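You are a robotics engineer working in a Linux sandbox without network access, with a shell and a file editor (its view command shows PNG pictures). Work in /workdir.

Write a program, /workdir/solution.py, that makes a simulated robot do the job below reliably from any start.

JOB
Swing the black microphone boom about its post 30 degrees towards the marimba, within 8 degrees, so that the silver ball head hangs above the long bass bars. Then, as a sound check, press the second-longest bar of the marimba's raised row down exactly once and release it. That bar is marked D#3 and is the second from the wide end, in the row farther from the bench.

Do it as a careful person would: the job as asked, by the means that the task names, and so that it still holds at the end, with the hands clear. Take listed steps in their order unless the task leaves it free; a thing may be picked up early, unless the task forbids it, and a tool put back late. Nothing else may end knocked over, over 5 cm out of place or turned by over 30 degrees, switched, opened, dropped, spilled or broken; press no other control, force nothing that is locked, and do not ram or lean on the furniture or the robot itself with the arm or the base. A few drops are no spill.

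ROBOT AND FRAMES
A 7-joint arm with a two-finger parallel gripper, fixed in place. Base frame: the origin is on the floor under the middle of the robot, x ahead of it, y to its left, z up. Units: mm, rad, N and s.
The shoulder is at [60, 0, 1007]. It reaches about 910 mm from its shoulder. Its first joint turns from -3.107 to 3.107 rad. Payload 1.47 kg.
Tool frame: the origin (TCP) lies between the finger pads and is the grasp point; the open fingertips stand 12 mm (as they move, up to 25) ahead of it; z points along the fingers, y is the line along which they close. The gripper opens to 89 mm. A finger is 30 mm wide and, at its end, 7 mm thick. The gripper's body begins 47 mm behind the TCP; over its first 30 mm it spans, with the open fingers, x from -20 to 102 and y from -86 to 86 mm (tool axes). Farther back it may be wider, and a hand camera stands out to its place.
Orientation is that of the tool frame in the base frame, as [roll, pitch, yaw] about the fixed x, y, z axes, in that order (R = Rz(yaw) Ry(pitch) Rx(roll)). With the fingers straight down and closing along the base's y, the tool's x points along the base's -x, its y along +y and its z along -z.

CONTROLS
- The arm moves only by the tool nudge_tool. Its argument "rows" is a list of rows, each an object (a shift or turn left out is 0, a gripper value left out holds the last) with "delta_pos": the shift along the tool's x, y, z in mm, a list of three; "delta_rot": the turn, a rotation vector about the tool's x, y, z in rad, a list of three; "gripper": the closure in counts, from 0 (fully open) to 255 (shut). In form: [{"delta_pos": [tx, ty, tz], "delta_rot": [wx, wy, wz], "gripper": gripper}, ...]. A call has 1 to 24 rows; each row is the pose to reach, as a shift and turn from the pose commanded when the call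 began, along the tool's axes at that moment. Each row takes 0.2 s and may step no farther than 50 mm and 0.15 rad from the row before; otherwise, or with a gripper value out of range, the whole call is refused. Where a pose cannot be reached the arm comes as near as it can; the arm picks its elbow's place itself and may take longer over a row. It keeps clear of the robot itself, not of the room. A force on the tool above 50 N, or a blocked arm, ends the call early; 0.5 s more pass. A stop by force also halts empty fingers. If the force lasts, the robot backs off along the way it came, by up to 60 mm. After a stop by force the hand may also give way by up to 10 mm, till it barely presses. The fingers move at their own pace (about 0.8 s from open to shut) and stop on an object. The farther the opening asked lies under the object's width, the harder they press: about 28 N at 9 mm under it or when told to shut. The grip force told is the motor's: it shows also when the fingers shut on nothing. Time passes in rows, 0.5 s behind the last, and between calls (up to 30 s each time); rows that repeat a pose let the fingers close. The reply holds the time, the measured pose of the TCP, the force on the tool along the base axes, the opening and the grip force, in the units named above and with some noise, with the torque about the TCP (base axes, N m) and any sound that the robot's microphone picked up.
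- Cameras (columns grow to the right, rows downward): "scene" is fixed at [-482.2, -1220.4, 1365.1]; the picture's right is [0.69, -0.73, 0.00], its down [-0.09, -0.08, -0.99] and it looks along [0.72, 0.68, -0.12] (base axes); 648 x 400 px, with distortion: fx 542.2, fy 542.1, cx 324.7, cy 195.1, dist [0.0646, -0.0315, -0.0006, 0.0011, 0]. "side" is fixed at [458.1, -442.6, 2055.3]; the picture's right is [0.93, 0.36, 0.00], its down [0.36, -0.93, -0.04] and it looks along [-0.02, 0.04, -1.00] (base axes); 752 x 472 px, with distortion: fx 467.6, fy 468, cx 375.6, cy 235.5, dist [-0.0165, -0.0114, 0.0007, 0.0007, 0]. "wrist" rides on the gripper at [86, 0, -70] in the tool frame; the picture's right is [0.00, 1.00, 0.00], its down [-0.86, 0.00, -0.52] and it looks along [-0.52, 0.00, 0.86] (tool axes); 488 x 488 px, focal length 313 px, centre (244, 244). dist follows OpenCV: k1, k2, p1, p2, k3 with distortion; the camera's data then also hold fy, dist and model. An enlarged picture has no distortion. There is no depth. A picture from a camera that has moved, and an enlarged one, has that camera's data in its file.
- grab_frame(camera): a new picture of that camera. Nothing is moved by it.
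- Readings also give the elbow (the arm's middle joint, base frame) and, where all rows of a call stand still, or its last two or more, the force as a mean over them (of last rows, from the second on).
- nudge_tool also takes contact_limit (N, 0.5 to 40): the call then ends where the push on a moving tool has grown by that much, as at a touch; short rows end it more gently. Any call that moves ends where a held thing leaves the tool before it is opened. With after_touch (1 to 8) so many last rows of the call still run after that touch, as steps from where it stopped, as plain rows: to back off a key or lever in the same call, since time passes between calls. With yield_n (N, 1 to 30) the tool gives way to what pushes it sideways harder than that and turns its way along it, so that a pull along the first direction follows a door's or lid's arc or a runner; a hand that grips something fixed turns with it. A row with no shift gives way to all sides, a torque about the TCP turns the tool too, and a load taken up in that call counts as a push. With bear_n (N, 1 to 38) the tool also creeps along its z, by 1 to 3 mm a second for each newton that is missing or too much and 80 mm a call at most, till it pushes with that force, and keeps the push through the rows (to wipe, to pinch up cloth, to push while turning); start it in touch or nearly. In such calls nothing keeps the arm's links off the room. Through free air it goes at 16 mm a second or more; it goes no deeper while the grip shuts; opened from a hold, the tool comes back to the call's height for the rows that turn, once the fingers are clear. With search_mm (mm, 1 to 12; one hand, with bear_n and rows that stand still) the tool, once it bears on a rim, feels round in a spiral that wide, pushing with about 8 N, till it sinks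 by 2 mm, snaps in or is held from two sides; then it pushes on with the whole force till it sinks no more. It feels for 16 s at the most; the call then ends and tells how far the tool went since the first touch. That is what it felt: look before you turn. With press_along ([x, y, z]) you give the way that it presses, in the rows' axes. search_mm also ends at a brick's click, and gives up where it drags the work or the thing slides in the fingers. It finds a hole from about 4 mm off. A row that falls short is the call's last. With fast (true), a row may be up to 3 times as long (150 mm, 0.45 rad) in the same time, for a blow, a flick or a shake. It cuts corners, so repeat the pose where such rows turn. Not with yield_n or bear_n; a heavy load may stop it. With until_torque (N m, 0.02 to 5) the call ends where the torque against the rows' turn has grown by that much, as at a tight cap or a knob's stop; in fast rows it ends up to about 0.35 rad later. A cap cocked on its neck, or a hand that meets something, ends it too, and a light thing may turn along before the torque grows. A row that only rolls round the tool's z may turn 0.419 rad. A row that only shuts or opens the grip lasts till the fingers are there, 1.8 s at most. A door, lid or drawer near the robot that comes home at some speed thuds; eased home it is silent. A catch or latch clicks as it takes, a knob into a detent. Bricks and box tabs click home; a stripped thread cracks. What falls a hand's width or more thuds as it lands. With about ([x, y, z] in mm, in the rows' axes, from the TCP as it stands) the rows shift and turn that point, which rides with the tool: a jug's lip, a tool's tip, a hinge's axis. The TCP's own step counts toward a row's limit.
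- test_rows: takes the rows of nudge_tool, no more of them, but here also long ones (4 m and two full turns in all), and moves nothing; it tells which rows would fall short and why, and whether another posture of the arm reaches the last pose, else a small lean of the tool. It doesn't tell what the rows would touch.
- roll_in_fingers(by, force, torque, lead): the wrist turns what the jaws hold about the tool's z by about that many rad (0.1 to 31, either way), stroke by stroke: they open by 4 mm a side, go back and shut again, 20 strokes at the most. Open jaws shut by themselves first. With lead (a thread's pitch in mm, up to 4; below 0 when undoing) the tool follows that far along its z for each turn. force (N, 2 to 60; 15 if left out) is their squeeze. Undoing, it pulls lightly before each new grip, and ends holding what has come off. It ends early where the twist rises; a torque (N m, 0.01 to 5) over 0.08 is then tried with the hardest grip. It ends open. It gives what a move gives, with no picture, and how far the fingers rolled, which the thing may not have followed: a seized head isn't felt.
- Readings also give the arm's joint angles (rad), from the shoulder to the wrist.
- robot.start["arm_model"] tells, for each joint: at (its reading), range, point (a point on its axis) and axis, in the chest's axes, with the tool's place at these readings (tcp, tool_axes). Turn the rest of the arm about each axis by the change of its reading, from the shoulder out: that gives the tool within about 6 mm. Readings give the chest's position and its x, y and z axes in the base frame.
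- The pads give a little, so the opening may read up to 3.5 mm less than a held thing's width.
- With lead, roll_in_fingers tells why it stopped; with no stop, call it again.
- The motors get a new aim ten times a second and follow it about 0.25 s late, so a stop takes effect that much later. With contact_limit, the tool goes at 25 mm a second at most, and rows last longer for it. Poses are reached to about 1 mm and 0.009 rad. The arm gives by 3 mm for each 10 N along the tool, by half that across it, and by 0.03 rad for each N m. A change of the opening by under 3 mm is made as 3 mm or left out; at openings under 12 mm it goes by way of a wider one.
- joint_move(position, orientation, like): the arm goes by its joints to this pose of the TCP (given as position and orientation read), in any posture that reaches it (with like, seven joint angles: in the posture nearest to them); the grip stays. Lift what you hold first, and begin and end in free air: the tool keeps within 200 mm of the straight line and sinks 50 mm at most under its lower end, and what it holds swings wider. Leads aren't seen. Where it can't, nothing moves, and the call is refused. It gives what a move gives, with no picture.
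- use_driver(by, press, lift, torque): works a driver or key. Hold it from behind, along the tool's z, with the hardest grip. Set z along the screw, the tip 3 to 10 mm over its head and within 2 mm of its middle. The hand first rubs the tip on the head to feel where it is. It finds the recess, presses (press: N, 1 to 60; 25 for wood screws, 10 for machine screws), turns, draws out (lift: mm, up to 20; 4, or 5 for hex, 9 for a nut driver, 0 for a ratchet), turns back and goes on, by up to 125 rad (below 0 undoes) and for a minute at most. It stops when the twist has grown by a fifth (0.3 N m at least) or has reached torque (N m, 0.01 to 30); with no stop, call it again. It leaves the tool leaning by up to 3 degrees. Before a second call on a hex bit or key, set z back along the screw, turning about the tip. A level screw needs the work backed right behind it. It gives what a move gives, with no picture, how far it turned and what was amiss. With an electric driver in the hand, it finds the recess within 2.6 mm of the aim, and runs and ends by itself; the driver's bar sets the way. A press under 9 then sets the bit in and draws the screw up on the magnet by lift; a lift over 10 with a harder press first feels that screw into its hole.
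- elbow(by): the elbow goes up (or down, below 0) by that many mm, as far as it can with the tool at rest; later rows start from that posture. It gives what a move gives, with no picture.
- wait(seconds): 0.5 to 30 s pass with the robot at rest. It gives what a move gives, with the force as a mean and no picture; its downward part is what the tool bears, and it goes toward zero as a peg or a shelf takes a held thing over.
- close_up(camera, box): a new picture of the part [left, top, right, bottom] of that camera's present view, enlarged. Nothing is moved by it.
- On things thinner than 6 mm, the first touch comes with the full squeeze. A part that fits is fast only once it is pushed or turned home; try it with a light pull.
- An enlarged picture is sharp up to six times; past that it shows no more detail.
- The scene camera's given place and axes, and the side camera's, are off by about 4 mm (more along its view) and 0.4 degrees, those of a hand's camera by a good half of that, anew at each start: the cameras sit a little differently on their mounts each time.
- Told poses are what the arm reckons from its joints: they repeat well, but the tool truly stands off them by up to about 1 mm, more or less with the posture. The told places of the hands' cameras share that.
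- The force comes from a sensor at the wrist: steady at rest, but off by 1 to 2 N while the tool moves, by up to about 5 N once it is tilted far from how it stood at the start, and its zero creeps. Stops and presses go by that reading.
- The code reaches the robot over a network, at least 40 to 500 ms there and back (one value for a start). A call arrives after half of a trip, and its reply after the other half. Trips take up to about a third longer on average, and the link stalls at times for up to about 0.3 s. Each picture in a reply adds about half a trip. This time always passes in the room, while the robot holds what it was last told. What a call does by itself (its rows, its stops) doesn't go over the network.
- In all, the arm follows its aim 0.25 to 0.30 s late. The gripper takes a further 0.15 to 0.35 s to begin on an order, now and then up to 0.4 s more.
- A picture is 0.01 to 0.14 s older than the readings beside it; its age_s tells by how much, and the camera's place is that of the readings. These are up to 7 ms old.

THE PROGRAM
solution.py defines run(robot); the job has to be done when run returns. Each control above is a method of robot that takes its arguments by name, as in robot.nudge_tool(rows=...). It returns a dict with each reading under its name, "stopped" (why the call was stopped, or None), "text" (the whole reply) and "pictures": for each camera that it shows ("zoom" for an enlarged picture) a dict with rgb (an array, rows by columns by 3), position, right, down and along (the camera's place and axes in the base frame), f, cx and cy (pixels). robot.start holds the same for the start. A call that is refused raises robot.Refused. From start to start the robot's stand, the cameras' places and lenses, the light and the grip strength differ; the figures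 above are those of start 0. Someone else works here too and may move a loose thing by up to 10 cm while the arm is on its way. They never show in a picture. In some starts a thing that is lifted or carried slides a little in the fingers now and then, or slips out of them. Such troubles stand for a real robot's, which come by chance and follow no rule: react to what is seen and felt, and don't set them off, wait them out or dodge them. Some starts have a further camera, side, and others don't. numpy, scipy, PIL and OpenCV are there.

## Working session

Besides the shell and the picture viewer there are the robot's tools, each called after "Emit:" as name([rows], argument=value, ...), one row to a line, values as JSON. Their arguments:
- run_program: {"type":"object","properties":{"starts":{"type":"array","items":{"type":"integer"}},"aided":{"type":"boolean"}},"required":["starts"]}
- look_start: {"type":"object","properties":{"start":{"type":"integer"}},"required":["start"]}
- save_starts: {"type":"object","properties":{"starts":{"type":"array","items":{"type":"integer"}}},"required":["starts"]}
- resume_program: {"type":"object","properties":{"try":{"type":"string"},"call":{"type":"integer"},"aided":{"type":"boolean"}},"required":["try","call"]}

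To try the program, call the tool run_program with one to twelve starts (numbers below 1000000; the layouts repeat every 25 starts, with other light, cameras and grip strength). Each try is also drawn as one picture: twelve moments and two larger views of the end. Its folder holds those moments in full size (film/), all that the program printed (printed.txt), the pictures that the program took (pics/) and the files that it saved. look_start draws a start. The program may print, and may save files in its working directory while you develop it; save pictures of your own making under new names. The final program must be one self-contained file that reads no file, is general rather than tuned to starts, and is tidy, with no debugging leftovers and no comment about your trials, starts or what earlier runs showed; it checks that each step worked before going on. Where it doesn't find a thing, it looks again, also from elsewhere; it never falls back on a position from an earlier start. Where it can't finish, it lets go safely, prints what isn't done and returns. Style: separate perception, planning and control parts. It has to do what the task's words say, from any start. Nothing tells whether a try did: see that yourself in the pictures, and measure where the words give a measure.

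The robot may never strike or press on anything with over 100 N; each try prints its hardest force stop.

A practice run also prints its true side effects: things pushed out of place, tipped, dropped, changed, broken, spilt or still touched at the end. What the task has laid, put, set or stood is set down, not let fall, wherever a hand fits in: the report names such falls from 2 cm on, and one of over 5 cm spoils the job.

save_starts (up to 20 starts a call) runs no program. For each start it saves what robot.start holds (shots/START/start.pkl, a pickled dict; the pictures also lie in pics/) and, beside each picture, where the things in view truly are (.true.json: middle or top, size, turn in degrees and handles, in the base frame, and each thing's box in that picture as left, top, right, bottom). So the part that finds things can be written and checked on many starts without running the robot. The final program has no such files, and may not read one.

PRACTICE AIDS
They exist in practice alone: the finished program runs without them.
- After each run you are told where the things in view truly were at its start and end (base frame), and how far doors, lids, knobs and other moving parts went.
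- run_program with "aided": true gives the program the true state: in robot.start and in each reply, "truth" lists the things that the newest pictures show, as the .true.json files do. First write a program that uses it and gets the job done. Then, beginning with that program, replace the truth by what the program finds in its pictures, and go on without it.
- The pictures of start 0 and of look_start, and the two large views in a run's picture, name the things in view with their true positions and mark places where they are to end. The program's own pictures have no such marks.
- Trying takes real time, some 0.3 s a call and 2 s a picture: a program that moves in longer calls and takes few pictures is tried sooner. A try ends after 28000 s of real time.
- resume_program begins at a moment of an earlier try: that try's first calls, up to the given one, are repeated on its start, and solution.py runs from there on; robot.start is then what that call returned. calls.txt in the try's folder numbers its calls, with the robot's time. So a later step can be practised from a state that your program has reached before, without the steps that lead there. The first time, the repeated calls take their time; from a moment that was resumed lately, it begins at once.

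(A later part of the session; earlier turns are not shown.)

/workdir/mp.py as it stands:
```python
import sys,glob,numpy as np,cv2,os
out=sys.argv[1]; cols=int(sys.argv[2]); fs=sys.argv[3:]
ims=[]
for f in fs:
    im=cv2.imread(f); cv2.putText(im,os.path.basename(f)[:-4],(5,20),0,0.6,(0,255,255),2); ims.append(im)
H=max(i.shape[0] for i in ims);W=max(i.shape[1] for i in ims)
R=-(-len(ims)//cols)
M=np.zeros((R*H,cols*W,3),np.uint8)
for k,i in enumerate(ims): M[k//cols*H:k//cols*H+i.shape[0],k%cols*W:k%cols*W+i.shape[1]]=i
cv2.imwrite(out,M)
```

Emit:
run_program(starts=[10,4,2,8,12,0], aided=true)

```text
start 10: the program ran to its end; ended at 97 s after 57 calls; force stops 0; side effects: none; picture: runs/005_start10/film.png
truly, at the start (base frame, mm): microphone boom middle [821.0, -421.0, 1115.0], turned to 25.0 degrees (shut 0.0, open 100.0); bass d sharp bar middle [687.0, 339.0, 862.0], slid to -0.0 (shut 0.0, open 5.0); ball-head microphone middle [403.0, 107.0, 1095.0], turned to 40.0 degrees (shut 0.0, open 70.0); microphone wing nut middle [468.0, 122.0, 1116.0], turned to -0.0 degrees (shut 0.0, open 90.0); boom extension middle [531.0, -8.0, 1116.0], slid to -0.0 (shut 0.0, open 200.0); boom clutch middle [576.0, -71.0, 1116.0], turned to 0.0 degrees (shut 0.0, open 90.0)
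truly, at the end (base frame, mm): microphone boom middle [857.0, -408.0, 1115.0], turned to 55.1 degrees (shut 0.0, open 100.0); bass d sharp bar middle [687.0, 339.0, 862.0], slid to -0.0 (shut 0.0, open 5.0); ball-head microphone middle [760.0, 258.0, 1095.0], turned to 40.0 degrees (shut 0.0, open 70.0); microphone wing nut middle [824.0, 239.0, 1116.0], turned to -0.0 degrees (shut 0.0, open 90.0); bass c sharp bar middle [638.0, 300.0, 862.0], slid to -0.0 (shut 0.0, open 5.0); boom extension middle [814.0, 95.0, 1116.0], slid to 0.0 (shut 0.0, open 200.0); bass f sharp bar middle [783.0, 414.0, 862.0], slid to -0.0 (shut 0.0, open 5.0); bass g sharp bar middle [829.0, 451.0, 862.0], slid to -0.0 (shut 0.0, open 5.0); boom clutch middle [820.0, 18.0, 1116.0], turned to 0.0 degrees (shut 0.0, open 90.0); bass a sharp bar middle [875.0, 486.0, 862.0], slid to 0.0 (shut 0.0, open 5.0)
truly, parts that move: microphone boom turns from 0 (shut) to 100 (open) degrees: 25 at the start, 25 to 55.1 on the way, 55.1 at the end; bass d sharp bar slides from 0 (shut) to 5 (open) mm: -0 at the start, -0 to 5 on the way, -0 at the end; ball-head microphone turns from 0 (shut) to 70 (open) degrees: 40 at the start, 40 to 40 on the way, 40 at the end; microphone wing nut turns from 0 (shut) to 90 (open) degrees: -0 at the start, -0 to -0 on the way, -0 at the end; boom extension slides from 0 (shut) to 200 (open) mm: -0 at the start, -0 to -0 on the way, 0 at the end; boom clutch turns from 0 (shut) to 90 (open) degrees: 0 at the start, 0 to 0 on the way, 0 at the end; bass c bar slides from 0 (shut) to 5 (open) mm: 0 at the start, 0 to 0 on the way, 0 at the end; tuner pitch dial turns from -45 (shut) to 45 (open) degrees: 45 at the start, 45 to 45 on the way, 45 at the end
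, 0.01, 0.02] None ["joints allow a turn about the tool's z of"] [0.6]
P [616.6, 410.4, 895.1] [-1.8, -1.8, 5.5] [0.03, 0.03, 0.03] None ["joints allow a turn about the tool's z of"] [1.4]
P [616.5, 410.4, 894.4] [-1.6, -2.2, 7.8] [0.0, 0.01, 0.01] None ["joints allow a turn about the tool's z of"] [1.9]
P [616.4, 410.3, 893.8] [-2.6, -3.4, 10.5] [-0.02, 0.05, 0.02] None ["joints allow a turn about the tool's z of"] [2.6]
P [616.7, 410.5, 892.8] [-3.3, -4.2, 13.5] [-0.05, 0.09, 0.03] None ["joints allow a turn about the tool's z of"] [3.4]
P [616.5, 410.4, 892.4] [-4.3, -3.9, 15.9] [-0.09, 0.11, 0.01] None ["joints allow a turn about the tool's z of"] [3.9]
P [616.7, 410.5, 891.7] [-5.2, -5.1, 18.6] [-0.11, 0.15, 0.01] None ["joints allow a turn about the tool's z of"] [4.6]
P [617.1, 410.9, 891.3] [-6.1, -6.0, 21.6] [-0.11, 0.15, 0.01] None ["joints allow a turn about the tool's z of"] [5.0]
P [617.6, 411.4, 891.1] [-6.3, -6.2, 25.1] [-0.12, 0.17, 0.02] None ["joints allow a turn about the tool's z of"] [5.0]
P [617.6, 411.4, 891.1] [-7.7, -7.5, 28.8] [-0.16, 0.22, 0.02] None ["joints allow a turn about the tool's z of"] [5.0]
P [617.7, 411.5, 891.0] [-9.3, -9.1, 32.7] [-0.18, 0.26, 0.03] None ["joints allow a turn about the tool's z of"] [5.0]
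t: 92.4
position: [617.7, 411.5, 891.0]
orientation: [3.136, -0.543, 0.789]
contact_force: [-9.3, -9.1, 32.7]
torque: [-0.18, 0.26, 0.03]
width: 0.0
gripper_force: 22.0
joint angles: [0.126, 0.62, 0.555, 1.735, -0.506, 0.363, 0.152]
elbow: [261.0, 54.0, 1218.9]
joints allow a turn about the tool's z of: [3.84, -3.491]
chest position: [-0.7, -0.7, 1006.9]
chest axes: [[1.0, 0.0, 0.0009], [0.0, 1.0, 0.0007], [-0.0009, -0.0007, 1.0]]
t 94.5 p [ 618.4  409.8 1023.2] err [  1.75  -0.27 -27.95] F [-0.2, -0.5, -0.4] T [0.08, -0.03, 0.0] w 0.0 22.7 q [ 0.04  0.5   0.72  1.53 -0.35  0.74  0.04] el [233.1, 41.0, 1246.1] None []
t: 94.5
position: [618.4, 409.8, 1023.2]
orientation: [-3.13, -0.499, 0.779]
contact_force: [-0.2, -0.5, -0.4]
torque: [0.08, -0.03, 0.0]
width: 0.0
gripper_force: 22.7
joint angles: [0.038, 0.497, 0.724, 1.532, -0.347, 0.742, 0.035]
elbow: [233.1, 41.0, 1246.1]
joints allow a turn about the tool's z of: [3.316, -3.491]
chest position: [-0.1, 0.1, 1006.9]
chest axes: [[1.0, 0.0, 0.0], [0.0, 1.0, 0.0], [0.0, 0.0, 1.0]]
t 96.5 p [ 559.4  353.7 1151.4] err [-0.67  0.19  0.25] F [0.3, -0.7, 0.0] T [0.07, 0.05, 0.05] w 0.0 22.5 q [-0.2   0.11  0.84  1.62 -0.01  0.93 -0.16] el [134.0, 25.0, 1294.1] None []

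start 4: the program ran to its end; ended at 85 s after 57 calls; force stops 0; side effects: none; picture: runs/005_start4/film.png
truly, at the start (base frame, mm): microphone boom middle [821.0, -421.0, 1115.0], turned to 25.0 degrees (shut 0.0, open 100.0); bass d sharp bar middle [687.0, 339.0, 862.0], slid to -0.0 (shut 0.0, open 5.0); ball-head microphone middle [403.0, 107.0, 1095.0], turned to 40.0 degrees (shut 0.0, open 70.0); microphone wing nut middle [468.0, 122.0, 1116.0], turned to -0.0 degrees (shut 0.0, open 90.0); boom extension middle [531.0, -8.0, 1116.0], slid to -0.0 (shut 0.0, open 200.0); boom clutch middle [576.0, -71.0, 1116.0], turned to 0.0 degrees (shut 0.0, open 90.0)
truly, at the end (base frame, mm): microphone boom middle [856.0, -408.0, 1115.0], turned to 55.0 degrees (shut 0.0, open 100.0); bass d sharp bar middle [687.0, 339.0, 862.0], slid to -0.0 (shut 0.0, open 5.0); ball-head microphone middle [759.0, 258.0, 1095.0], turned to 40.0 degrees (shut 0.0, open 70.0); microphone wing nut middle [822.0, 239.0, 1116.0], turned to -0.0 degrees (shut 0.0, open 90.0); bass c sharp bar middle [638.0, 300.0, 862.0], slid to -0.0 (shut 0.0, open 5.0); boom extension middle [813.0, 95.0, 1116.0], slid to 0.0 (shut 0.0, open 200.0); bass f sharp bar middle [783.0, 414.0, 862.0], slid to -0.0 (shut 0.0, open 5.0); bass g sharp bar middle [829.0, 451.0, 862.0], slid to -0.0 (shut 0.0, open 5.0); boom clutch middle [819.0, 17.0, 1116.0], turned to 0.0 degrees (shut 0.0, open 90.0); bass a sharp bar middle [875.0, 486.0, 862.0], slid to 0.0 (shut 0.0, open 5.0)
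truly, parts that move: microphone boom turns from 0 (shut) to 100 (open) degrees: 25 at the start, 25 to 55 on the way, 55 at the end; bass d sharp bar slides from 0 (shut) to 5 (open) mm: -0 at the start, -0 to 5 on the way, -0 at the end; ball-head microphone turns from 0 (shut) to 70 (open) degrees: 40 at the start, 40 to 40 on the way, 40 at the end; microphone wing nut turns from 0 (shut) to 90 (open) degrees: -0 at the start, -0 to -0 on the way, -0 at the end; boom extension slides from 0 (shut) to 200 (open) mm: -0 at the start, -0 to -0 on the way, 0 at the end; boom clutch turns from 0 (shut) to 90 (open) degrees: 0 at the start, 0 to 0 on the way, 0 at the end; bass c bar slides from 0 (shut) to 5 (open) mm: 0 at the start, 0 to 0 on the way, 0 at the end; tuner power key slides from 0 (shut) to 2 (open) mm: -0 at the start, -0 to -0 on the way, -0 at the end
["joints allow a turn about the tool's z of"] [0.6]
P [617.3, 410.8, 895.2] [-1.4, 0.4, 4.9] [0.0, -0.01, -0.02] None ["joints allow a turn about the tool's z of"] [1.3]
P [617.1, 410.7, 894.4] [-2.3, 0.3, 7.7] [-0.01, 0.03, -0.02] None ["joints allow a turn about the tool's z of"] [2.0]
P [617.7, 410.9, 893.4] [-3.9, -0.5, 11.2] [-0.06, 0.09, -0.02] None ["joints allow a turn about the tool's z of"] [2.8]
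P [617.7, 411.0, 893.0] [-5.0, -0.9, 13.4] [-0.07, 0.12, -0.02] None ["joints allow a turn about the tool's z of"] [3.4]
P [617.7, 410.9, 892.1] [-6.3, -1.8, 16.5] [-0.06, 0.14, -0.02] None ["joints allow a turn about the tool's z of"] [4.2]
P [617.7, 411.0, 891.5] [-7.6, -2.3, 19.4] [-0.1, 0.18, -0.03] None ["joints allow a turn about the tool's z of"] [4.9]
P [617.7, 411.0, 891.4] [-9.2, -3.1, 22.8] [-0.13, 0.22, -0.03] None ["joints allow a turn about the tool's z of"] [5.0]
P [618.0, 411.1, 891.4] [-10.7, -3.8, 26.4] [-0.14, 0.26, -0.03] None ["joints allow a turn about the tool's z of"] [5.0]
P [618.5, 411.1, 891.3] [-11.8, -4.3, 29.9] [-0.16, 0.3, -0.03] None ["joints allow a turn about the tool's z of"] [5.0]
P [618.5, 411.1, 891.2] [-12.0, -4.5, 33.1] [-0.18, 0.29, -0.03] None ["joints allow a turn about the tool's z of"] [5.0]
t: 81.1
position: [618.5, 411.1, 891.2]
orientation: [-3.142, -0.541, 0.784]
contact_force: [-12.0, -4.5, 33.1]
torque: [-0.18, 0.29, -0.03]
width: 0.0
gripper_force: 18.8
joint angles: [1.269, 0.709, -0.78, 1.672, 1.045, 0.569, -0.84]
elbow: [160.0, 197.8, 1204.9]
joints allow a turn about the tool's z of: [4.014, -3.491]
chest position: [-1.0, -0.6, 1006.9]
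chest axes: [[1.0, 0.0, 0.001], [0.0, 1.0, 0.0006], [-0.001, -0.0006, 1.0]]
t 83.0 p [ 616.7  411.5 1023.9] err [  0.05   1.43 -27.25] F [-0.5, 0.6, -0.4] T [-0.06, -0.05, -0.06] w 0.0 19.0 q [ 1.35  0.6  -0.98  1.5   0.79  0.88 -0.6 ] el [144.1, 174.9, 1232.2] None []
t: 83.0
position: [616.7, 411.5, 1023.9]
orientation: [3.138, -0.501, 0.789]
contact_force: [-0.5, 0.6, -0.4]
torque: [-0.06, -0.05, -0.06]
width: 0.0
gripper_force: 19.0
joint angles: [1.351, 0.6, -0.984, 1.503, 0.791, 0.876, -0.604]
elbow: [144.1, 174.9, 1232.2]
joints allow a turn about the tool's z of: [3.84, -2.618]
chest position: [0.1, 0.0, 1006.9]
chest axes: [[1.0, 0.0, 0.0], [0.0, 1.0, 0.0], [0.0, 0.0, 1.0]]
t 85.1 p [ 559.8  353.5 1151. ] err [-0.27 -0.01 -0.15] F [-0.7, 0.4, 0.1] T [-0.04, -0.06, -0.05] w 0.0 18.7 q [ 1.74  0.24 -1.31  1.61  0.45  0.99 -0.45] el [96.0, 90.9, 1288.0] None []

start 2: the program ran to its end; ended at 83 s after 57 calls; force stops 0; side effects: none; picture: runs/005_start2/film.png
truly, at the start (base frame, mm): microphone boom middle [232.0, -778.0, 1115.0], turned to 25.0 degrees (shut 0.0, open 100.0); bass d sharp bar middle [675.0, -146.0, 862.0], slid to -0.0 (shut 0.0, open 5.0); microphone wing nut middle [367.0, -145.0, 1116.0], turned to -0.0 degrees (shut 0.0, open 90.0); ball-head microphone middle [311.0, -110.0, 1095.0], turned to 40.0 degrees (shut 0.0, open 70.0); boom extension middle [320.0, -281.0, 1116.0], slid to -0.0 (shut 0.0, open 200.0); boom clutch middle [307.0, -358.0, 1116.0], turned to 0.0 degrees (shut 0.0, open 90.0)
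truly, at the end (base frame, mm): microphone boom middle [266.0, -794.0, 1115.0], turned to 55.0 degrees (shut 0.0, open 100.0); bass d sharp bar middle [675.0, -146.0, 862.0], slid to -0.0 (shut 0.0, open 5.0); ball-head microphone middle [668.0, -255.0, 1095.0], turned to 40.0 degrees (shut 0.0, open 70.0); microphone wing nut middle [699.0, -313.0, 1116.0], turned to -0.0 degrees (shut 0.0, open 90.0); bass c sharp bar middle [613.0, -139.0, 862.0], slid to -0.0 (shut 0.0, open 5.0); boom extension middle [591.0, -408.0, 1116.0], slid to 0.0 (shut 0.0, open 200.0); bass f sharp bar middle [796.0, -161.0, 862.0], slid to -0.0 (shut 0.0, open 5.0); bass g sharp bar middle [855.0, -168.0, 862.0], slid to -0.0 (shut 0.0, open 5.0); boom clutch middle [541.0, -467.0, 1116.0], turned to 0.0 degrees (shut 0.0, open 90.0); bass a sharp bar middle [913.0, -176.0, 862.0], slid to 0.0 (shut 0.0, open 5.0)
truly, parts that move: microphone boom turns from 0 (shut) to 100 (open) degrees: 25 at the start, 25 to 55 on the way, 55 at the end; bass d sharp bar slides from 0 (shut) to 5 (open) mm: -0 at the start, -0 to 5 on the way, -0 at the end; microphone wing nut turns from 0 (shut) to 90 (open) degrees: -0 at the start, -0 to -0 on the way, -0 at the end; ball-head microphone turns from 0 (shut) to 70 (open) degrees: 40 at the start, 40 to 40 on the way, 40 at the end; boom extension slides from 0 (shut) to 200 (open) mm: -0 at the start, -0 to -0 on the way, 0 at the end; boom clutch turns from 0 (shut) to 90 (open) degrees: 0 at the start, 0 to 0 on the way, 0 at the end; bass c bar slides from 0 (shut) to 5 (open) mm: 0 at the start, 0 to 0 on the way, 0 at the end; tuner power key slides from 0 (shut) to 2 (open) mm: -0 at the start, -0 to -0 on the way, -0 at the end
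, 0.05, -0.01] None ["joints allow a turn about the tool's z of"] [-0.0]
P [675.8, -46.0, 896.1] [-0.7, 0.3, 2.7] [0.0, 0.01, -0.01] None ["joints allow a turn about the tool's z of"] [0.7]
P [675.7, -46.0, 895.4] [-1.1, -0.2, 5.6] [-0.02, 0.04, -0.02] None ["joints allow a turn about the tool's z of"] [1.5]
P [675.8, -46.0, 894.6] [-3.0, -0.2, 9.0] [-0.02, 0.1, -0.01] None ["joints allow a turn about the tool's z of"] [2.3]
P [675.6, -45.9, 893.9] [-4.3, -0.2, 11.8] [-0.01, 0.13, -0.01] None ["joints allow a turn about the tool's z of"] [3.0]
P [675.9, -46.2, 892.9] [-5.8, 0.1, 15.1] [-0.01, 0.18, -0.01] None ["joints allow a turn about the tool's z of"] [3.8]
P [676.2, -46.2, 892.1] [-7.4, 0.3, 18.1] [0.02, 0.21, 0.01] None ["joints allow a turn about the tool's z of"] [4.5]
P [676.7, -46.3, 891.6] [-8.5, 0.9, 21.0] [0.02, 0.24, -0.01] None ["joints allow a turn about the tool's z of"] [5.0]
P [677.0, -46.1, 891.6] [-9.9, 2.0, 25.2] [0.07, 0.27, 0.0] None ["joints allow a turn about the tool's z of"] [5.0]
P [677.0, -46.1, 891.6] [-11.2, 1.7, 29.3] [0.06, 0.33, 0.0] None ["joints allow a turn about the tool's z of"] [5.0]
P [677.1, -46.2, 891.5] [-13.2, 2.1, 33.4] [0.03, 0.38, -0.02] None ["joints allow a turn about the tool's z of"] [5.0]
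t: 78.4
position: [677.1, -46.2, 891.5]
orientation: [-3.133, -0.548, -0.005]
contact_force: [-13.2, 2.1, 33.4]
torque: [0.03, 0.38, -0.02]
width: 0.0
gripper_force: 21.8
joint angles: [0.332, 0.354, -0.389, 2.063, 0.613, 0.241, -0.557]
elbow: [206.1, 29.1, 1265.1]
joints allow a turn about the tool's z of: [4.014, -3.84]
chest position: [-0.8, 0.1, 1007.1]
chest axes: [[1.0, 0.0, 0.0011], [0.0, 1.0, -0.0001], [-0.0011, 0.0001, 1.0]]
t 80.2 p [ 676.9  -44.2 1025.9] err [  1.36   1.8  -25.25] F [0.0, 0.2, -0.1] T [-0.02, -0.01, -0.02] w 0.0 22.9 q [ 0.49  0.17 -0.6   1.9   0.21  0.61 -0.22] el [154.0, 17.0, 1289.1] None []
t: 80.2
position: [676.9, -44.2, 1025.9]
orientation: [3.133, -0.504, 0.0]
contact_force: [0.0, 0.2, -0.1]
torque: [-0.02, -0.01, -0.02]
width: 0.0
gripper_force: 22.9
joint angles: [0.489, 0.166, -0.597, 1.895, 0.211, 0.614, -0.22]
elbow: [154.0, 17.0, 1289.1]
joints allow a turn about the tool's z of: [3.665, -2.793]
chest position: [0.1, 0.0, 1007.1]
chest axes: [[1.0, 0.0, 0.0], [0.0, 1.0, 0.0], [0.0, 0.0, 1.0]]
t 82.6 p [ 596.3  -46.4 1151.1] err [ 0.76 -0.44 -0.05] F [0.2, 0.2, -0.3] T [-0.02, 0.01, -0.02] w 0.0 22.9 q [ 0.57 -0.22 -0.6   1.9  -0.12  0.9   0.  ] el [58.1, -37.1, 1302.2] None []

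start 8: the program ran to its end; ended at 92 s after 57 calls; force stops 0; side effects: none; picture: runs/005_start8/film.png
truly, at the start (base frame, mm): microphone boom middle [283.0, -828.0, 1115.0], turned to 25.0 degrees (shut 0.0, open 100.0); bass d sharp bar middle [725.0, -196.0, 862.0], slid to -0.0 (shut 0.0, open 5.0); ball-head microphone middle [361.0, -160.0, 1095.0], turned to 40.0 degrees (shut 0.0, open 70.0); microphone wing nut middle [417.0, -195.0, 1116.0], turned to -0.0 degrees (shut 0.0, open 90.0); boom extension middle [370.0, -331.0, 1116.0], slid to -0.0 (shut 0.0, open 200.0); boom clutch middle [357.0, -408.0, 1116.0], turned to 0.0 degrees (shut 0.0, open 90.0)
truly, at the end (base frame, mm): microphone boom middle [317.0, -844.0, 1115.0], turned to 54.8 degrees (shut 0.0, open 100.0); bass d sharp bar middle [725.0, -196.0, 862.0], slid to -0.0 (shut 0.0, open 5.0); ball-head microphone middle [716.0, -303.0, 1095.0], turned to 40.0 degrees (shut 0.0, open 70.0); microphone wing nut middle [748.0, -361.0, 1116.0], turned to -0.0 degrees (shut 0.0, open 90.0); bass c sharp bar middle [663.0, -189.0, 862.0], slid to -0.0 (shut 0.0, open 5.0); boom extension middle [640.0, -456.0, 1116.0], slid to 0.0 (shut 0.0, open 200.0); bass f sharp bar middle [846.0, -211.0, 862.0], slid to -0.0 (shut 0.0, open 5.0); bass g sharp bar middle [905.0, -218.0, 862.0], slid to -0.0 (shut 0.0, open 5.0); boom clutch middle [590.0, -516.0, 1116.0], turned to 0.0 degrees (shut 0.0, open 90.0); bass a sharp bar middle [963.0, -225.0, 862.0], slid to 0.0 (shut 0.0, open 5.0)
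truly, parts that move: microphone boom turns from 0 (shut) to 100 (open) degrees: 25 at the start, 24.9 to 54.8 on the way, 54.8 at the end; bass d sharp bar slides from 0 (shut) to 5 (open) mm: -0 at the start, -0 to 5 on the way, -0 at the end; ball-head microphone turns from 0 (shut) to 70 (open) degrees: 40 at the start, 40 to 40 on the way, 40 at the end; microphone wing nut turns from 0 (shut) to 90 (open) degrees: -0 at the start, -0 to -0 on the way, -0 at the end; boom extension slides from 0 (shut) to 200 (open) mm: -0 at the start, -0 to -0 on the way, 0 at the end; boom clutch turns from 0 (shut) to 90 (open) degrees: 0 at the start, 0 to 0 on the way, 0 at the end; bass c bar slides from 0 (shut) to 5 (open) mm: 0 at the start, 0 to 0 on the way, 0 at the end; tuner power key slides from 0 (shut) to 2 (open) mm: -0 at the start, -0 to -0 on the way, -0 at the end
 [0.0, 0.0, 0.04] None ["joints allow a turn about the tool's z of"] [-0.0]
P [725.4, -95.4, 895.7] [0.4, 0.1, 3.1] [0.05, 0.01, 0.06] None ["joints allow a turn about the tool's z of"] [0.6]
P [725.5, -95.2, 894.9] [-1.0, 0.6, 5.9] [0.04, 0.05, 0.05] None ["joints allow a turn about the tool's z of"] [1.3]
P [725.3, -95.2, 894.3] [-2.5, 1.2, 9.0] [0.06, 0.03, 0.05] None ["joints allow a turn about the tool's z of"] [2.2]
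P [725.2, -95.4, 893.2] [-3.5, 2.0, 12.5] [0.08, 0.1, 0.04] None ["joints allow a turn about the tool's z of"] [3.0]
P [725.3, -95.2, 892.5] [-4.4, 2.8, 15.1] [0.07, 0.15, 0.04] None ["joints allow a turn about the tool's z of"] [3.7]
P [725.2, -95.3, 892.0] [-5.6, 3.5, 17.8] [0.1, 0.19, 0.04] None ["joints allow a turn about the tool's z of"] [4.3]
P [725.2, -95.3, 891.2] [-7.3, 4.4, 21.2] [0.12, 0.21, 0.04] None ["joints allow a turn about the tool's z of"] [5.0]
P [725.2, -95.4, 891.2] [-8.9, 5.4, 25.3] [0.14, 0.26, 0.04] None ["joints allow a turn about the tool's z of"] [5.0]
P [725.2, -95.4, 891.2] [-10.5, 6.3, 29.2] [0.18, 0.31, 0.04] None ["joints allow a turn about the tool's z of"] [5.0]
P [725.2, -95.4, 891.2] [-12.3, 7.3, 33.4] [0.2, 0.36, 0.04] None ["joints allow a turn about the tool's z of"] [5.0]
t: 87.7
position: [725.2, -95.4, 891.2]
orientation: [-3.138, -0.543, -0.002]
contact_force: [-12.3, 7.3, 33.4]
torque: [0.2, 0.36, 0.04]
width: 0.0
gripper_force: 22.7
joint angles: [0.808, 0.993, -1.279, 1.742, 1.491, 0.88, -0.99]
elbow: [272.0, 149.0, 1154.9]
joints allow a turn about the tool's z of: [4.014, -2.094]
chest position: [-0.9, 0.4, 1007.0]
chest axes: [[1.0, 0.0, 0.0011], [0.0, 1.0, -0.0003], [-0.0011, 0.0003, 1.0]]
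t 89.6 p [ 728.2  -95.4 1027.4] err [  2.66   0.6  -23.75] F [-0.1, 0.0, 0.4] T [-0.02, -0.03, 0.03] w 0.0 22.8 q [ 0.81  0.9  -1.49  1.55  1.24  1.14 -0.78] el [256.8, 132.0, 1186.9] None []
t: 89.6
position: [728.2, -95.4, 1027.4]
orientation: [-3.141, -0.508, -0.002]
contact_force: [-0.1, 0.0, 0.4]
torque: [-0.02, -0.03, 0.03]
width: 0.0
gripper_force: 22.8
joint angles: [0.812, 0.895, -1.485, 1.552, 1.241, 1.136, -0.777]
elbow: [256.8, 132.0, 1186.9]
joints allow a turn about the tool's z of: [3.84, -2.443]
chest position: [0.1, -0.1, 1007.1]
chest axes: [[1.0, 0.0, 0.0], [0.0, 1.0, -0.0001], [0.0, 0.0001, 1.0]]
t 91.4 p [ 645.6  -95.9 1150.3] err [ 0.06  0.06 -0.85] F [-0.1, 0.0, 0.3] T [-0.01, -0.05, 0.03] w 0.0 23.2 q [ 1.08  0.72 -1.82  1.63  1.04  1.3  -0.74] el [191.0, 136.8, 1236.9] None []

start 12: the program ran to its end; ended at 86 s after 59 calls; force stops 0; side effects: none; picture: runs/005_start12/film.png
truly, at the start (base frame, mm): microphone boom middle [332.0, -828.0, 1115.0], turned to 25.0 degrees (shut 0.0, open 100.0); bass d sharp bar middle [775.0, -196.0, 862.0], slid to -0.0 (shut 0.0, open 5.0)
truly, at the end (base frame, mm): microphone boom middle [367.0, -844.0, 1115.0], turned to 55.1 degrees (shut 0.0, open 100.0); bass d sharp bar middle [775.0, -196.0, 862.0], slid to -0.0 (shut 0.0, open 5.0); ball-head microphone middle [770.0, -306.0, 1095.0], turned to 40.0 degrees (shut 0.0, open 70.0); microphone wing nut middle [801.0, -364.0, 1116.0], turned to -0.0 degrees (shut 0.0, open 90.0); bass c sharp bar middle [713.0, -189.0, 862.0], slid to -0.0 (shut 0.0, open 5.0); boom extension middle [692.0, -459.0, 1116.0], slid to 0.0 (shut 0.0, open 200.0); bass f sharp bar middle [896.0, -211.0, 862.0], slid to -0.0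 (shut 0.0, open 5.0); bass g sharp bar middle [955.0, -218.0, 862.0], slid to -0.0 (shut 0.0, open 5.0); boom clutch middle [642.0, -518.0, 1116.0], turned to 0.0 degrees (shut 0.0, open 90.0); bass a sharp bar middle [1013.0, -226.0, 862.0], slid to 0.0 (shut 0.0, open 5.0)
truly, parts that move: microphone boom turns from 0 (shut) to 100 (open) degrees: 25 at the start, 25 to 55.1 on the way, 55.1 at the end; bass d sharp bar slides from 0 (shut) to 5 (open) mm: -0 at the start, -0 to 5 on the way, -0 at the end; boom clutch turns from 0 (shut) to 90 (open) degrees: 0 at the start, 0 to 0 on the way, 0 at the end; boom extension slides from 0 (shut) to 200 (open) mm: -0 at the start, -0 to -0 on the way, 0 at the end; microphone wing nut turns from 0 (shut) to 90 (open) degrees: -0 at the start, -0 to -0 on the way, -0 at the end; ball-head microphone turns from 0 (shut) to 70 (open) degrees: 40 at the start, 40 to 40 on the way, 40 at the end; bass c bar slides from 0 (shut) to 5 (open) mm: 0 at the start, 0 to 0 on the way, 0 at the end; tuner power key slides from 0 (shut) to 2 (open) mm: -0 at the start, -0 to -0 on the way, -0 at the end
1, 0.09, 0.06] None ["joints allow a turn about the tool's z of"] [1.9]
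P [776.1, -95.8, 894.3] [-3.1, -0.6, 9.6] [0.12, 0.08, 0.08] None ["joints allow a turn about the tool's z of"] [2.5]
P [776.0, -95.8, 893.5] [-4.8, -0.4, 12.4] [0.13, 0.13, 0.08] None ["joints allow a turn about the tool's z of"] [3.1]
P [776.0, -95.8, 893.0] [-5.9, -0.4, 14.4] [0.15, 0.16, 0.09] None ["joints allow a turn about the tool's z of"] [3.7]
P [776.2, -95.7, 892.6] [-7.4, -0.2, 17.0] [0.16, 0.21, 0.09] None ["joints allow a turn about the tool's z of"] [4.3]
P [776.7, -95.7, 891.7] [-8.0, 0.5, 19.5] [0.08, 0.24, 0.05] None ["joints allow a turn about the tool's z of"] [4.9]
P [777.4, -96.1, 891.6] [-9.5, 0.6, 22.0] [0.1, 0.24, 0.06] None ["joints allow a turn about the tool's z of"] [5.0]
P [777.5, -96.1, 891.6] [-10.5, 0.8, 25.1] [0.07, 0.31, 0.04] None ["joints allow a turn about the tool's z of"] [5.0]
P [777.9, -95.9, 891.8] [-12.0, 1.2, 27.8] [0.05, 0.3, 0.04] None ["joints allow a turn about the tool's z of"] [5.0]
P [777.8, -95.9, 891.8] [-12.4, 1.5, 30.7] [0.1, 0.32, 0.05] None ["joints allow a turn about the tool's z of"] [5.0]
P [777.8, -95.9, 891.7] [-14.3, 1.7, 33.9] [0.11, 0.35, 0.06] None ["joints allow a turn about the tool's z of"] [5.0]
t: 82.3
position: [777.8, -95.9, 891.7]
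orientation: [3.135, -0.55, 0.004]
contact_force: [-14.3, 1.7, 33.9]
torque: [0.11, 0.35, 0.06]
width: 0.0
gripper_force: 21.9
joint angles: [-0.234, 0.634, 0.11, 1.604, 0.038, 0.365, -0.194]
elbow: [270.9, -44.1, 1212.1]
joints allow a turn about the tool's z of: [3.84, -3.491]
chest position: [-1.1, 0.2, 1007.1]
chest axes: [[1.0, 0.0, 0.0012], [0.0, 1.0, -0.0002], [-0.0012, 0.0002, 1.0]]
t 84.2 p [ 776.9  -96.3 1016.5] err [  1.36  -0.3  -34.65] F [0.3, -1.0, -0.7] T [0.13, 0.0, 0.09] w 0.0 22.7 q [-0.23  0.52  0.1   1.38  0.04  0.76 -0.17] el [248.0, -37.9, 1235.0] None []
t: 84.2
position: [776.9, -96.3, 1016.5]
orientation: [-3.137, -0.494, -0.005]
contact_force: [0.3, -1.0, -0.7]
torque: [0.13, 0.0, 0.09]
width: 0.0
gripper_force: 22.7
joint angles: [-0.227, 0.522, 0.101, 1.377, 0.035, 0.756, -0.168]
elbow: [248.0, -37.9, 1235.0]
joints allow a turn about the tool's z of: [3.491, -3.316]
chest position: [-0.1, 0.0, 1007.1]
chest axes: [[1.0, 0.0, -0.0001], [0.0, 1.0, 0.0], [0.0001, 0.0, 1.0]]
t 86.2 p [ 695.8  -96.6 1152.7] err [ 0.26 -0.64  1.55] F [-0.3, -0.7, 0.1] T [0.08, -0.04, 0.07] w 0.0 23.0 q [-0.27  0.19  0.1   1.48  0.09  0.96 -0.2 ] el [164.9, -23.1, 1285.0] None []

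start 0: the program ran to its end; ended at 83 s after 57 calls; force stops 0; side effects: none; picture: runs/005_start0/film.png
truly, at the start (base frame, mm): microphone boom middle [282.0, -778.0, 1115.0], turned to 25.0 degrees (shut 0.0, open 100.0); bass d sharp bar middle [725.0, -146.0, 862.0], slid to -0.0 (shut 0.0, open 5.0); boom clutch middle [357.0, -358.0, 1116.0], turned to 0.0 degrees (shut 0.0, open 90.0); boom extension middle [370.0, -281.0, 1116.0], slid to -0.0 (shut 0.0, open 200.0); ball-head microphone middle [361.0, -110.0, 1095.0], turned to 40.0 degrees (shut 0.0, open 70.0); microphone wing nut middle [417.0, -145.0, 1116.0], turned to -0.0 degrees (shut 0.0, open 90.0)
truly, at the end (base frame, mm): microphone boom middle [317.0, -794.0, 1115.0], turned to 55.1 degrees (shut 0.0, open 100.0); bass d sharp bar middle [725.0, -146.0, 862.0], slid to -0.0 (shut 0.0, open 5.0); ball-head microphone middle [719.0, -256.0, 1095.0], turned to 40.0 degrees (shut 0.0, open 70.0); microphone wing nut middle [751.0, -314.0, 1116.0], turned to -0.0 degrees (shut 0.0, open 90.0); bass c sharp bar middle [663.0, -139.0, 862.0], slid to -0.0 (shut 0.0, open 5.0); boom extension middle [642.0, -408.0, 1116.0], slid to 0.0 (shut 0.0, open 200.0); bass f sharp bar middle [846.0, -161.0, 862.0], slid to -0.0 (shut 0.0, open 5.0); bass g sharp bar middle [905.0, -168.0, 862.0], slid to -0.0 (shut 0.0, open 5.0); boom clutch middle [592.0, -468.0, 1116.0], turned to 0.0 degrees (shut 0.0, open 90.0); bass a sharp bar middle [963.0, -176.0, 862.0], slid to 0.0 (shut 0.0, open 5.0)
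truly, parts that move: microphone boom turns from 0 (shut) to 100 (open) degrees: 25 at the start, 25 to 55.1 on the way, 55.1 at the end; bass d sharp bar slides from 0 (shut) to 5 (open) mm: -0 at the start, -0 to 5 on the way, -0 at the end; boom clutch turns from 0 (shut) to 90 (open) degrees: 0 at the start, 0 to 0 on the way, 0 at the end; boom extension slides from 0 (shut) to 200 (open) mm: -0 at the start, -0 to -0 on the way, 0 at the end; ball-head microphone turns from 0 (shut) to 70 (open) degrees: 40 at the start, 40 to 40 on the way, 40 at the end; microphone wing nut turns from 0 (shut) to 90 (open) degrees: -0 at the start, -0 to -0 on the way, -0 at the end; bass c bar slides from 0 (shut) to 5 (open) mm: 0 at the start, 0 to 0 on the way, 0 at the end; tuner power key slides from 0 (shut) to 2 (open) mm: -0 at the start, -0 to -0 on the way, -0 at the end
.01, 0.13, 0.0] None ["joints allow a turn about the tool's z of"] [0.6]
P [725.9, -46.2, 895.0] [-0.6, 0.3, 5.5] [-0.04, 0.09, -0.01] None ["joints allow a turn about the tool's z of"] [1.3]
P [726.0, -46.3, 894.4] [-2.1, 0.6, 7.7] [-0.03, 0.09, -0.01] None ["joints allow a turn about the tool's z of"] [1.9]
P [725.9, -46.5, 893.6] [-3.6, 0.8, 10.6] [-0.04, 0.13, -0.01] None ["joints allow a turn about the tool's z of"] [2.7]
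P [726.0, -46.5, 892.8] [-5.5, 0.8, 13.8] [-0.02, 0.16, -0.01] None ["joints allow a turn about the tool's z of"] [3.5]
P [726.0, -46.5, 891.9] [-7.0, 0.9, 16.5] [-0.01, 0.21, -0.01] None ["joints allow a turn about the tool's z of"] [4.2]
P [726.4, -46.4, 891.3] [-8.0, 1.1, 18.8] [-0.01, 0.26, -0.01] None ["joints allow a turn about the tool's z of"] [4.7]
P [726.9, -46.5, 891.1] [-9.3, 1.3, 21.5] [-0.01, 0.29, -0.01] None ["joints allow a turn about the tool's z of"] [5.0]
P [727.0, -46.6, 891.1] [-10.7, 2.4, 25.3] [0.0, 0.33, -0.01] None ["joints allow a turn about the tool's z of"] [5.0]
P [727.0, -46.6, 891.1] [-11.3, 2.0, 28.7] [0.01, 0.36, -0.01] None ["joints allow a turn about the tool's z of"] [5.0]
P [726.9, -46.6, 891.1] [-13.4, 2.6, 32.6] [0.01, 0.43, -0.01] None ["joints allow a turn about the tool's z of"] [5.0]
t: 79.1
position: [726.9, -46.6, 891.1]
orientation: [-3.136, -0.545, 0.0]
contact_force: [-13.4, 2.6, 32.6]
torque: [0.01, 0.43, -0.01]
width: 0.0
gripper_force: 21.8
joint angles: [0.314, 0.506, -0.403, 1.845, 0.623, 0.33, -0.532]
elbow: [241.9, 37.0, 1240.1]
joints allow a turn about the tool's z of: [3.84, -3.665]
chest position: [-1.0, 0.1, 1007.0]
chest axes: [[1.0, 0.0, 0.0011], [0.0, 1.0, -0.0001], [-0.0011, 0.0001, 1.0]]
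t 81.0 p [ 727.4  -44.7 1024.4] err [  1.86   1.3  -26.75] F [0.5, 0.4, 0.2] T [-0.05, 0.07, -0.02] w 0.0 21.1 q [ 0.45  0.36 -0.61  1.67  0.38  0.68 -0.31] el [202.9, 35.0, 1265.8] None []
t: 81.0
position: [727.4, -44.7, 1024.4]
orientation: [3.14, -0.509, 0.0]
contact_force: [0.5, 0.4, 0.2]
torque: [-0.05, 0.07, -0.02]
width: 0.0
gripper_force: 21.1
joint angles: [0.447, 0.361, -0.606, 1.672, 0.382, 0.682, -0.312]
elbow: [202.9, 35.0, 1265.8]
joints allow a turn about the tool's z of: [3.665, -2.967]
chest position: [0.0, 0.1, 1006.9]
chest axes: [[1.0, 0.0, 0.0], [0.0, 1.0, 0.0], [0.0, 0.0, 1.0]]
t 82.9 p [ 646.1  -45.1 1150.8] err [ 0.56  0.86 -0.35] F [0.4, 0.4, -0.1] T [-0.06, 0.04, -0.02] w 0.0 21.4 q [ 0.56 -0.01 -0.65  1.72  0.04  0.91 -0.1 ] el [108.9, -6.0, 1299.9] None []
```

```bash
cd /workdir; grep -E '^t [0-9]' runs/005_start8/printed.txt | sed -E 's/err.* q / q /' | cut -c1-140; python3 mp.py view/a.png 5 $(ls runs/005_start10/pics/0*_wrist.png)
```

```text
t 1.1 p [ 302.8 -102.3 1335.3]  q [-1.69 -0.43  0.64  1.11  0.36  2.34  2.31] el [101.2, 80.2, 1291.0] None []
t 6.0 p [ 178.1 -375.4 1434.3]  q [-1.38 -0.49  0.06  1.5   0.07  1.27  0.09] el [44.9, 92.2, 1290.0] None []
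t 7.0 p [ 163.9 -387.1 1440.4]  q [-1.37 -0.5   0.03  1.52  0.04  1.21 -0.02] el [43.0, 91.9, 1290.0] None []
t 9.6 p [ 394.1 -396.9 1439.7]  q [-1.13 -0.15  0.21  1.24  0.07  1.14 -0.04] el [73.0, -2.1, 1303.9] None []
t 12.3 p [ 422.6 -168.8 1440.5]  q [-0.98 -0.53  0.25  1.51  0.36  1.25 -0.22] el [13.1, 94.0, 1284.9] None []
t 14.8 p [ 579.8   -0.5 1439.3]  q [-0.82 -0.19  0.65  1.22  0.23  1.16 -0.12] el [74.0, 30.9, 1302.9] None []
t 17.5 p [ 422.4  169.6 1439.2]  q [-0.54 -0.61  0.4   1.5   0.66  1.36 -0.39] el [-40.1, 84.1, 1274.2] None []
t 20.0 p [ 394.6  396.9 1439.4]  q [-0.58 -0.36  0.96  1.2   0.63  1.26 -0.3 ] el [20.0, 78.1, 1292.0] None []
t 24.1 p [ 162.4  386.7 1439.2]  q [ 0.95 -0.52  0.17  1.53  0.23  1.22 -0.14] el [-6.0, -76.0, 1286.9] None []
t 29.2 p [ 545.1  -45.8 1370.5]  q [ 0.41 -0.19 -0.59  1.32  0.34  1.38  0.22] el [60.1, -32.2, 1303.2] None []
t 33.2 p [ 247.2 -521.5 1315. ]  q [-0.83  0.38 -1.15  1.    1.26  1.88  0.24] el [110.2, -125.7, 1272.0] None []
t 35.2 p [ 245.8 -519.2 1197.2]  q [-0.33  0.15 -1.33  1.57  0.99  1.48  0.03] el [97.0, -67.1, 1295.0] None []
t 41.1 p [ 334.8 -535.6 1115.1]  q [-0.3   0.31 -1.23  1.68  1.16  1.3  -0.04] el [147.9, -79.2, 1280.0] None []
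t 43.1 p [ 334.7 -535.6 1116.1]  q [-0.3   0.31 -1.23  1.68  1.16  1.3  -0.04] el [146.9, -79.1, 1281.2] None []
t 45.9 p [ 396.7 -552.4 1115.7]  q [-0.18  0.39 -1.23  1.65  1.22  1.1   0.16] el [178.0, -71.0, 1271.1] None []
t 48.7 p [ 455.2 -579.9 1115.4]  q [-0.18  0.56 -1.2   1.52  1.3   0.97  0.39] el [221.0, -79.8, 1244.0] None []
t 51.5 p [ 507.  -616.  1115.2]  q [-0.28  0.76 -1.16  1.27  1.31  0.9   0.68] el [256.0, -106.9, 1204.0] None []
t 53.2 p [ 508.6 -615.4 1116.7]  q [-0.28  0.76 -1.16  1.27  1.3   0.9   0.68] el [256.0, -106.9, 1204.0] None []
t 55.0 p [ 438.9 -559.4 1195.4]  q [ 0.04  0.5  -1.42  1.5   1.11  0.94  0.68] el [208.1, -47.0, 1261.0] None []
t 56.5 p [ 439.6 -559.2 1295.8]  q [-0.22  0.53 -1.36  1.1   1.07  1.21  0.87] el [201.9, -85.0, 1254.0] None []
t 59.9 p [ 341.1 -387.6 1439.4]  q [ 0.88  0.49 -2.43  1.33  0.74  1.32 -0.38] el [153.2, 58.0, 1284.0] None []
t 62.1 p [ 420.  -216.5 1439.5]  q [ 1.21  0.68 -2.63  1.44  0.95  1.5  -0.51] el [137.0, 131.1, 1262.9] None []
t 64.5 p [ 573.9  -75.3 1440.2]  q [ 1.19  0.57 -2.22  1.16  1.03  1.45 -0.44] el [146.8, 106.1, 1270.9] None []
t 67.4 p [ 645.3  -95.  1150.5]  q [ 1.07  0.73 -1.83  1.63  1.06  1.31 -0.75] el [193.2, 138.9, 1234.0] None []
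t 69.6 p [ 726.2  -96.2 1051.8]  q [ 0.82  0.86 -1.51  1.53  1.21  1.15 -0.76] el [252.1, 128.0, 1195.2] None []
t 72.2 p [725.3 -96.3 930.7]  q [ 0.82  0.96 -1.35  1.71  1.39  0.95 -0.92] el [264.9, 146.0, 1166.0] None []
t 74.0 p [725.2 -95.7 909.9]  q [ 0.82  0.99 -1.33  1.73  1.45  0.93 -0.95] el [268.9, 148.9, 1157.7] None []
t 89.6 p [ 728.2  -95.4 1027.4]  q [ 0.81  0.9  -1.49  1.55  1.24  1.14 -0.78] el [256.8, 132.0, 1186.9] None []
t 91.4 p [ 645.6  -95.9 1150.3]  q [ 1.08  0.72 -1.82  1.63  1.04  1.3  -0.74] el [191.0, 136.8, 1236.9] None []
```

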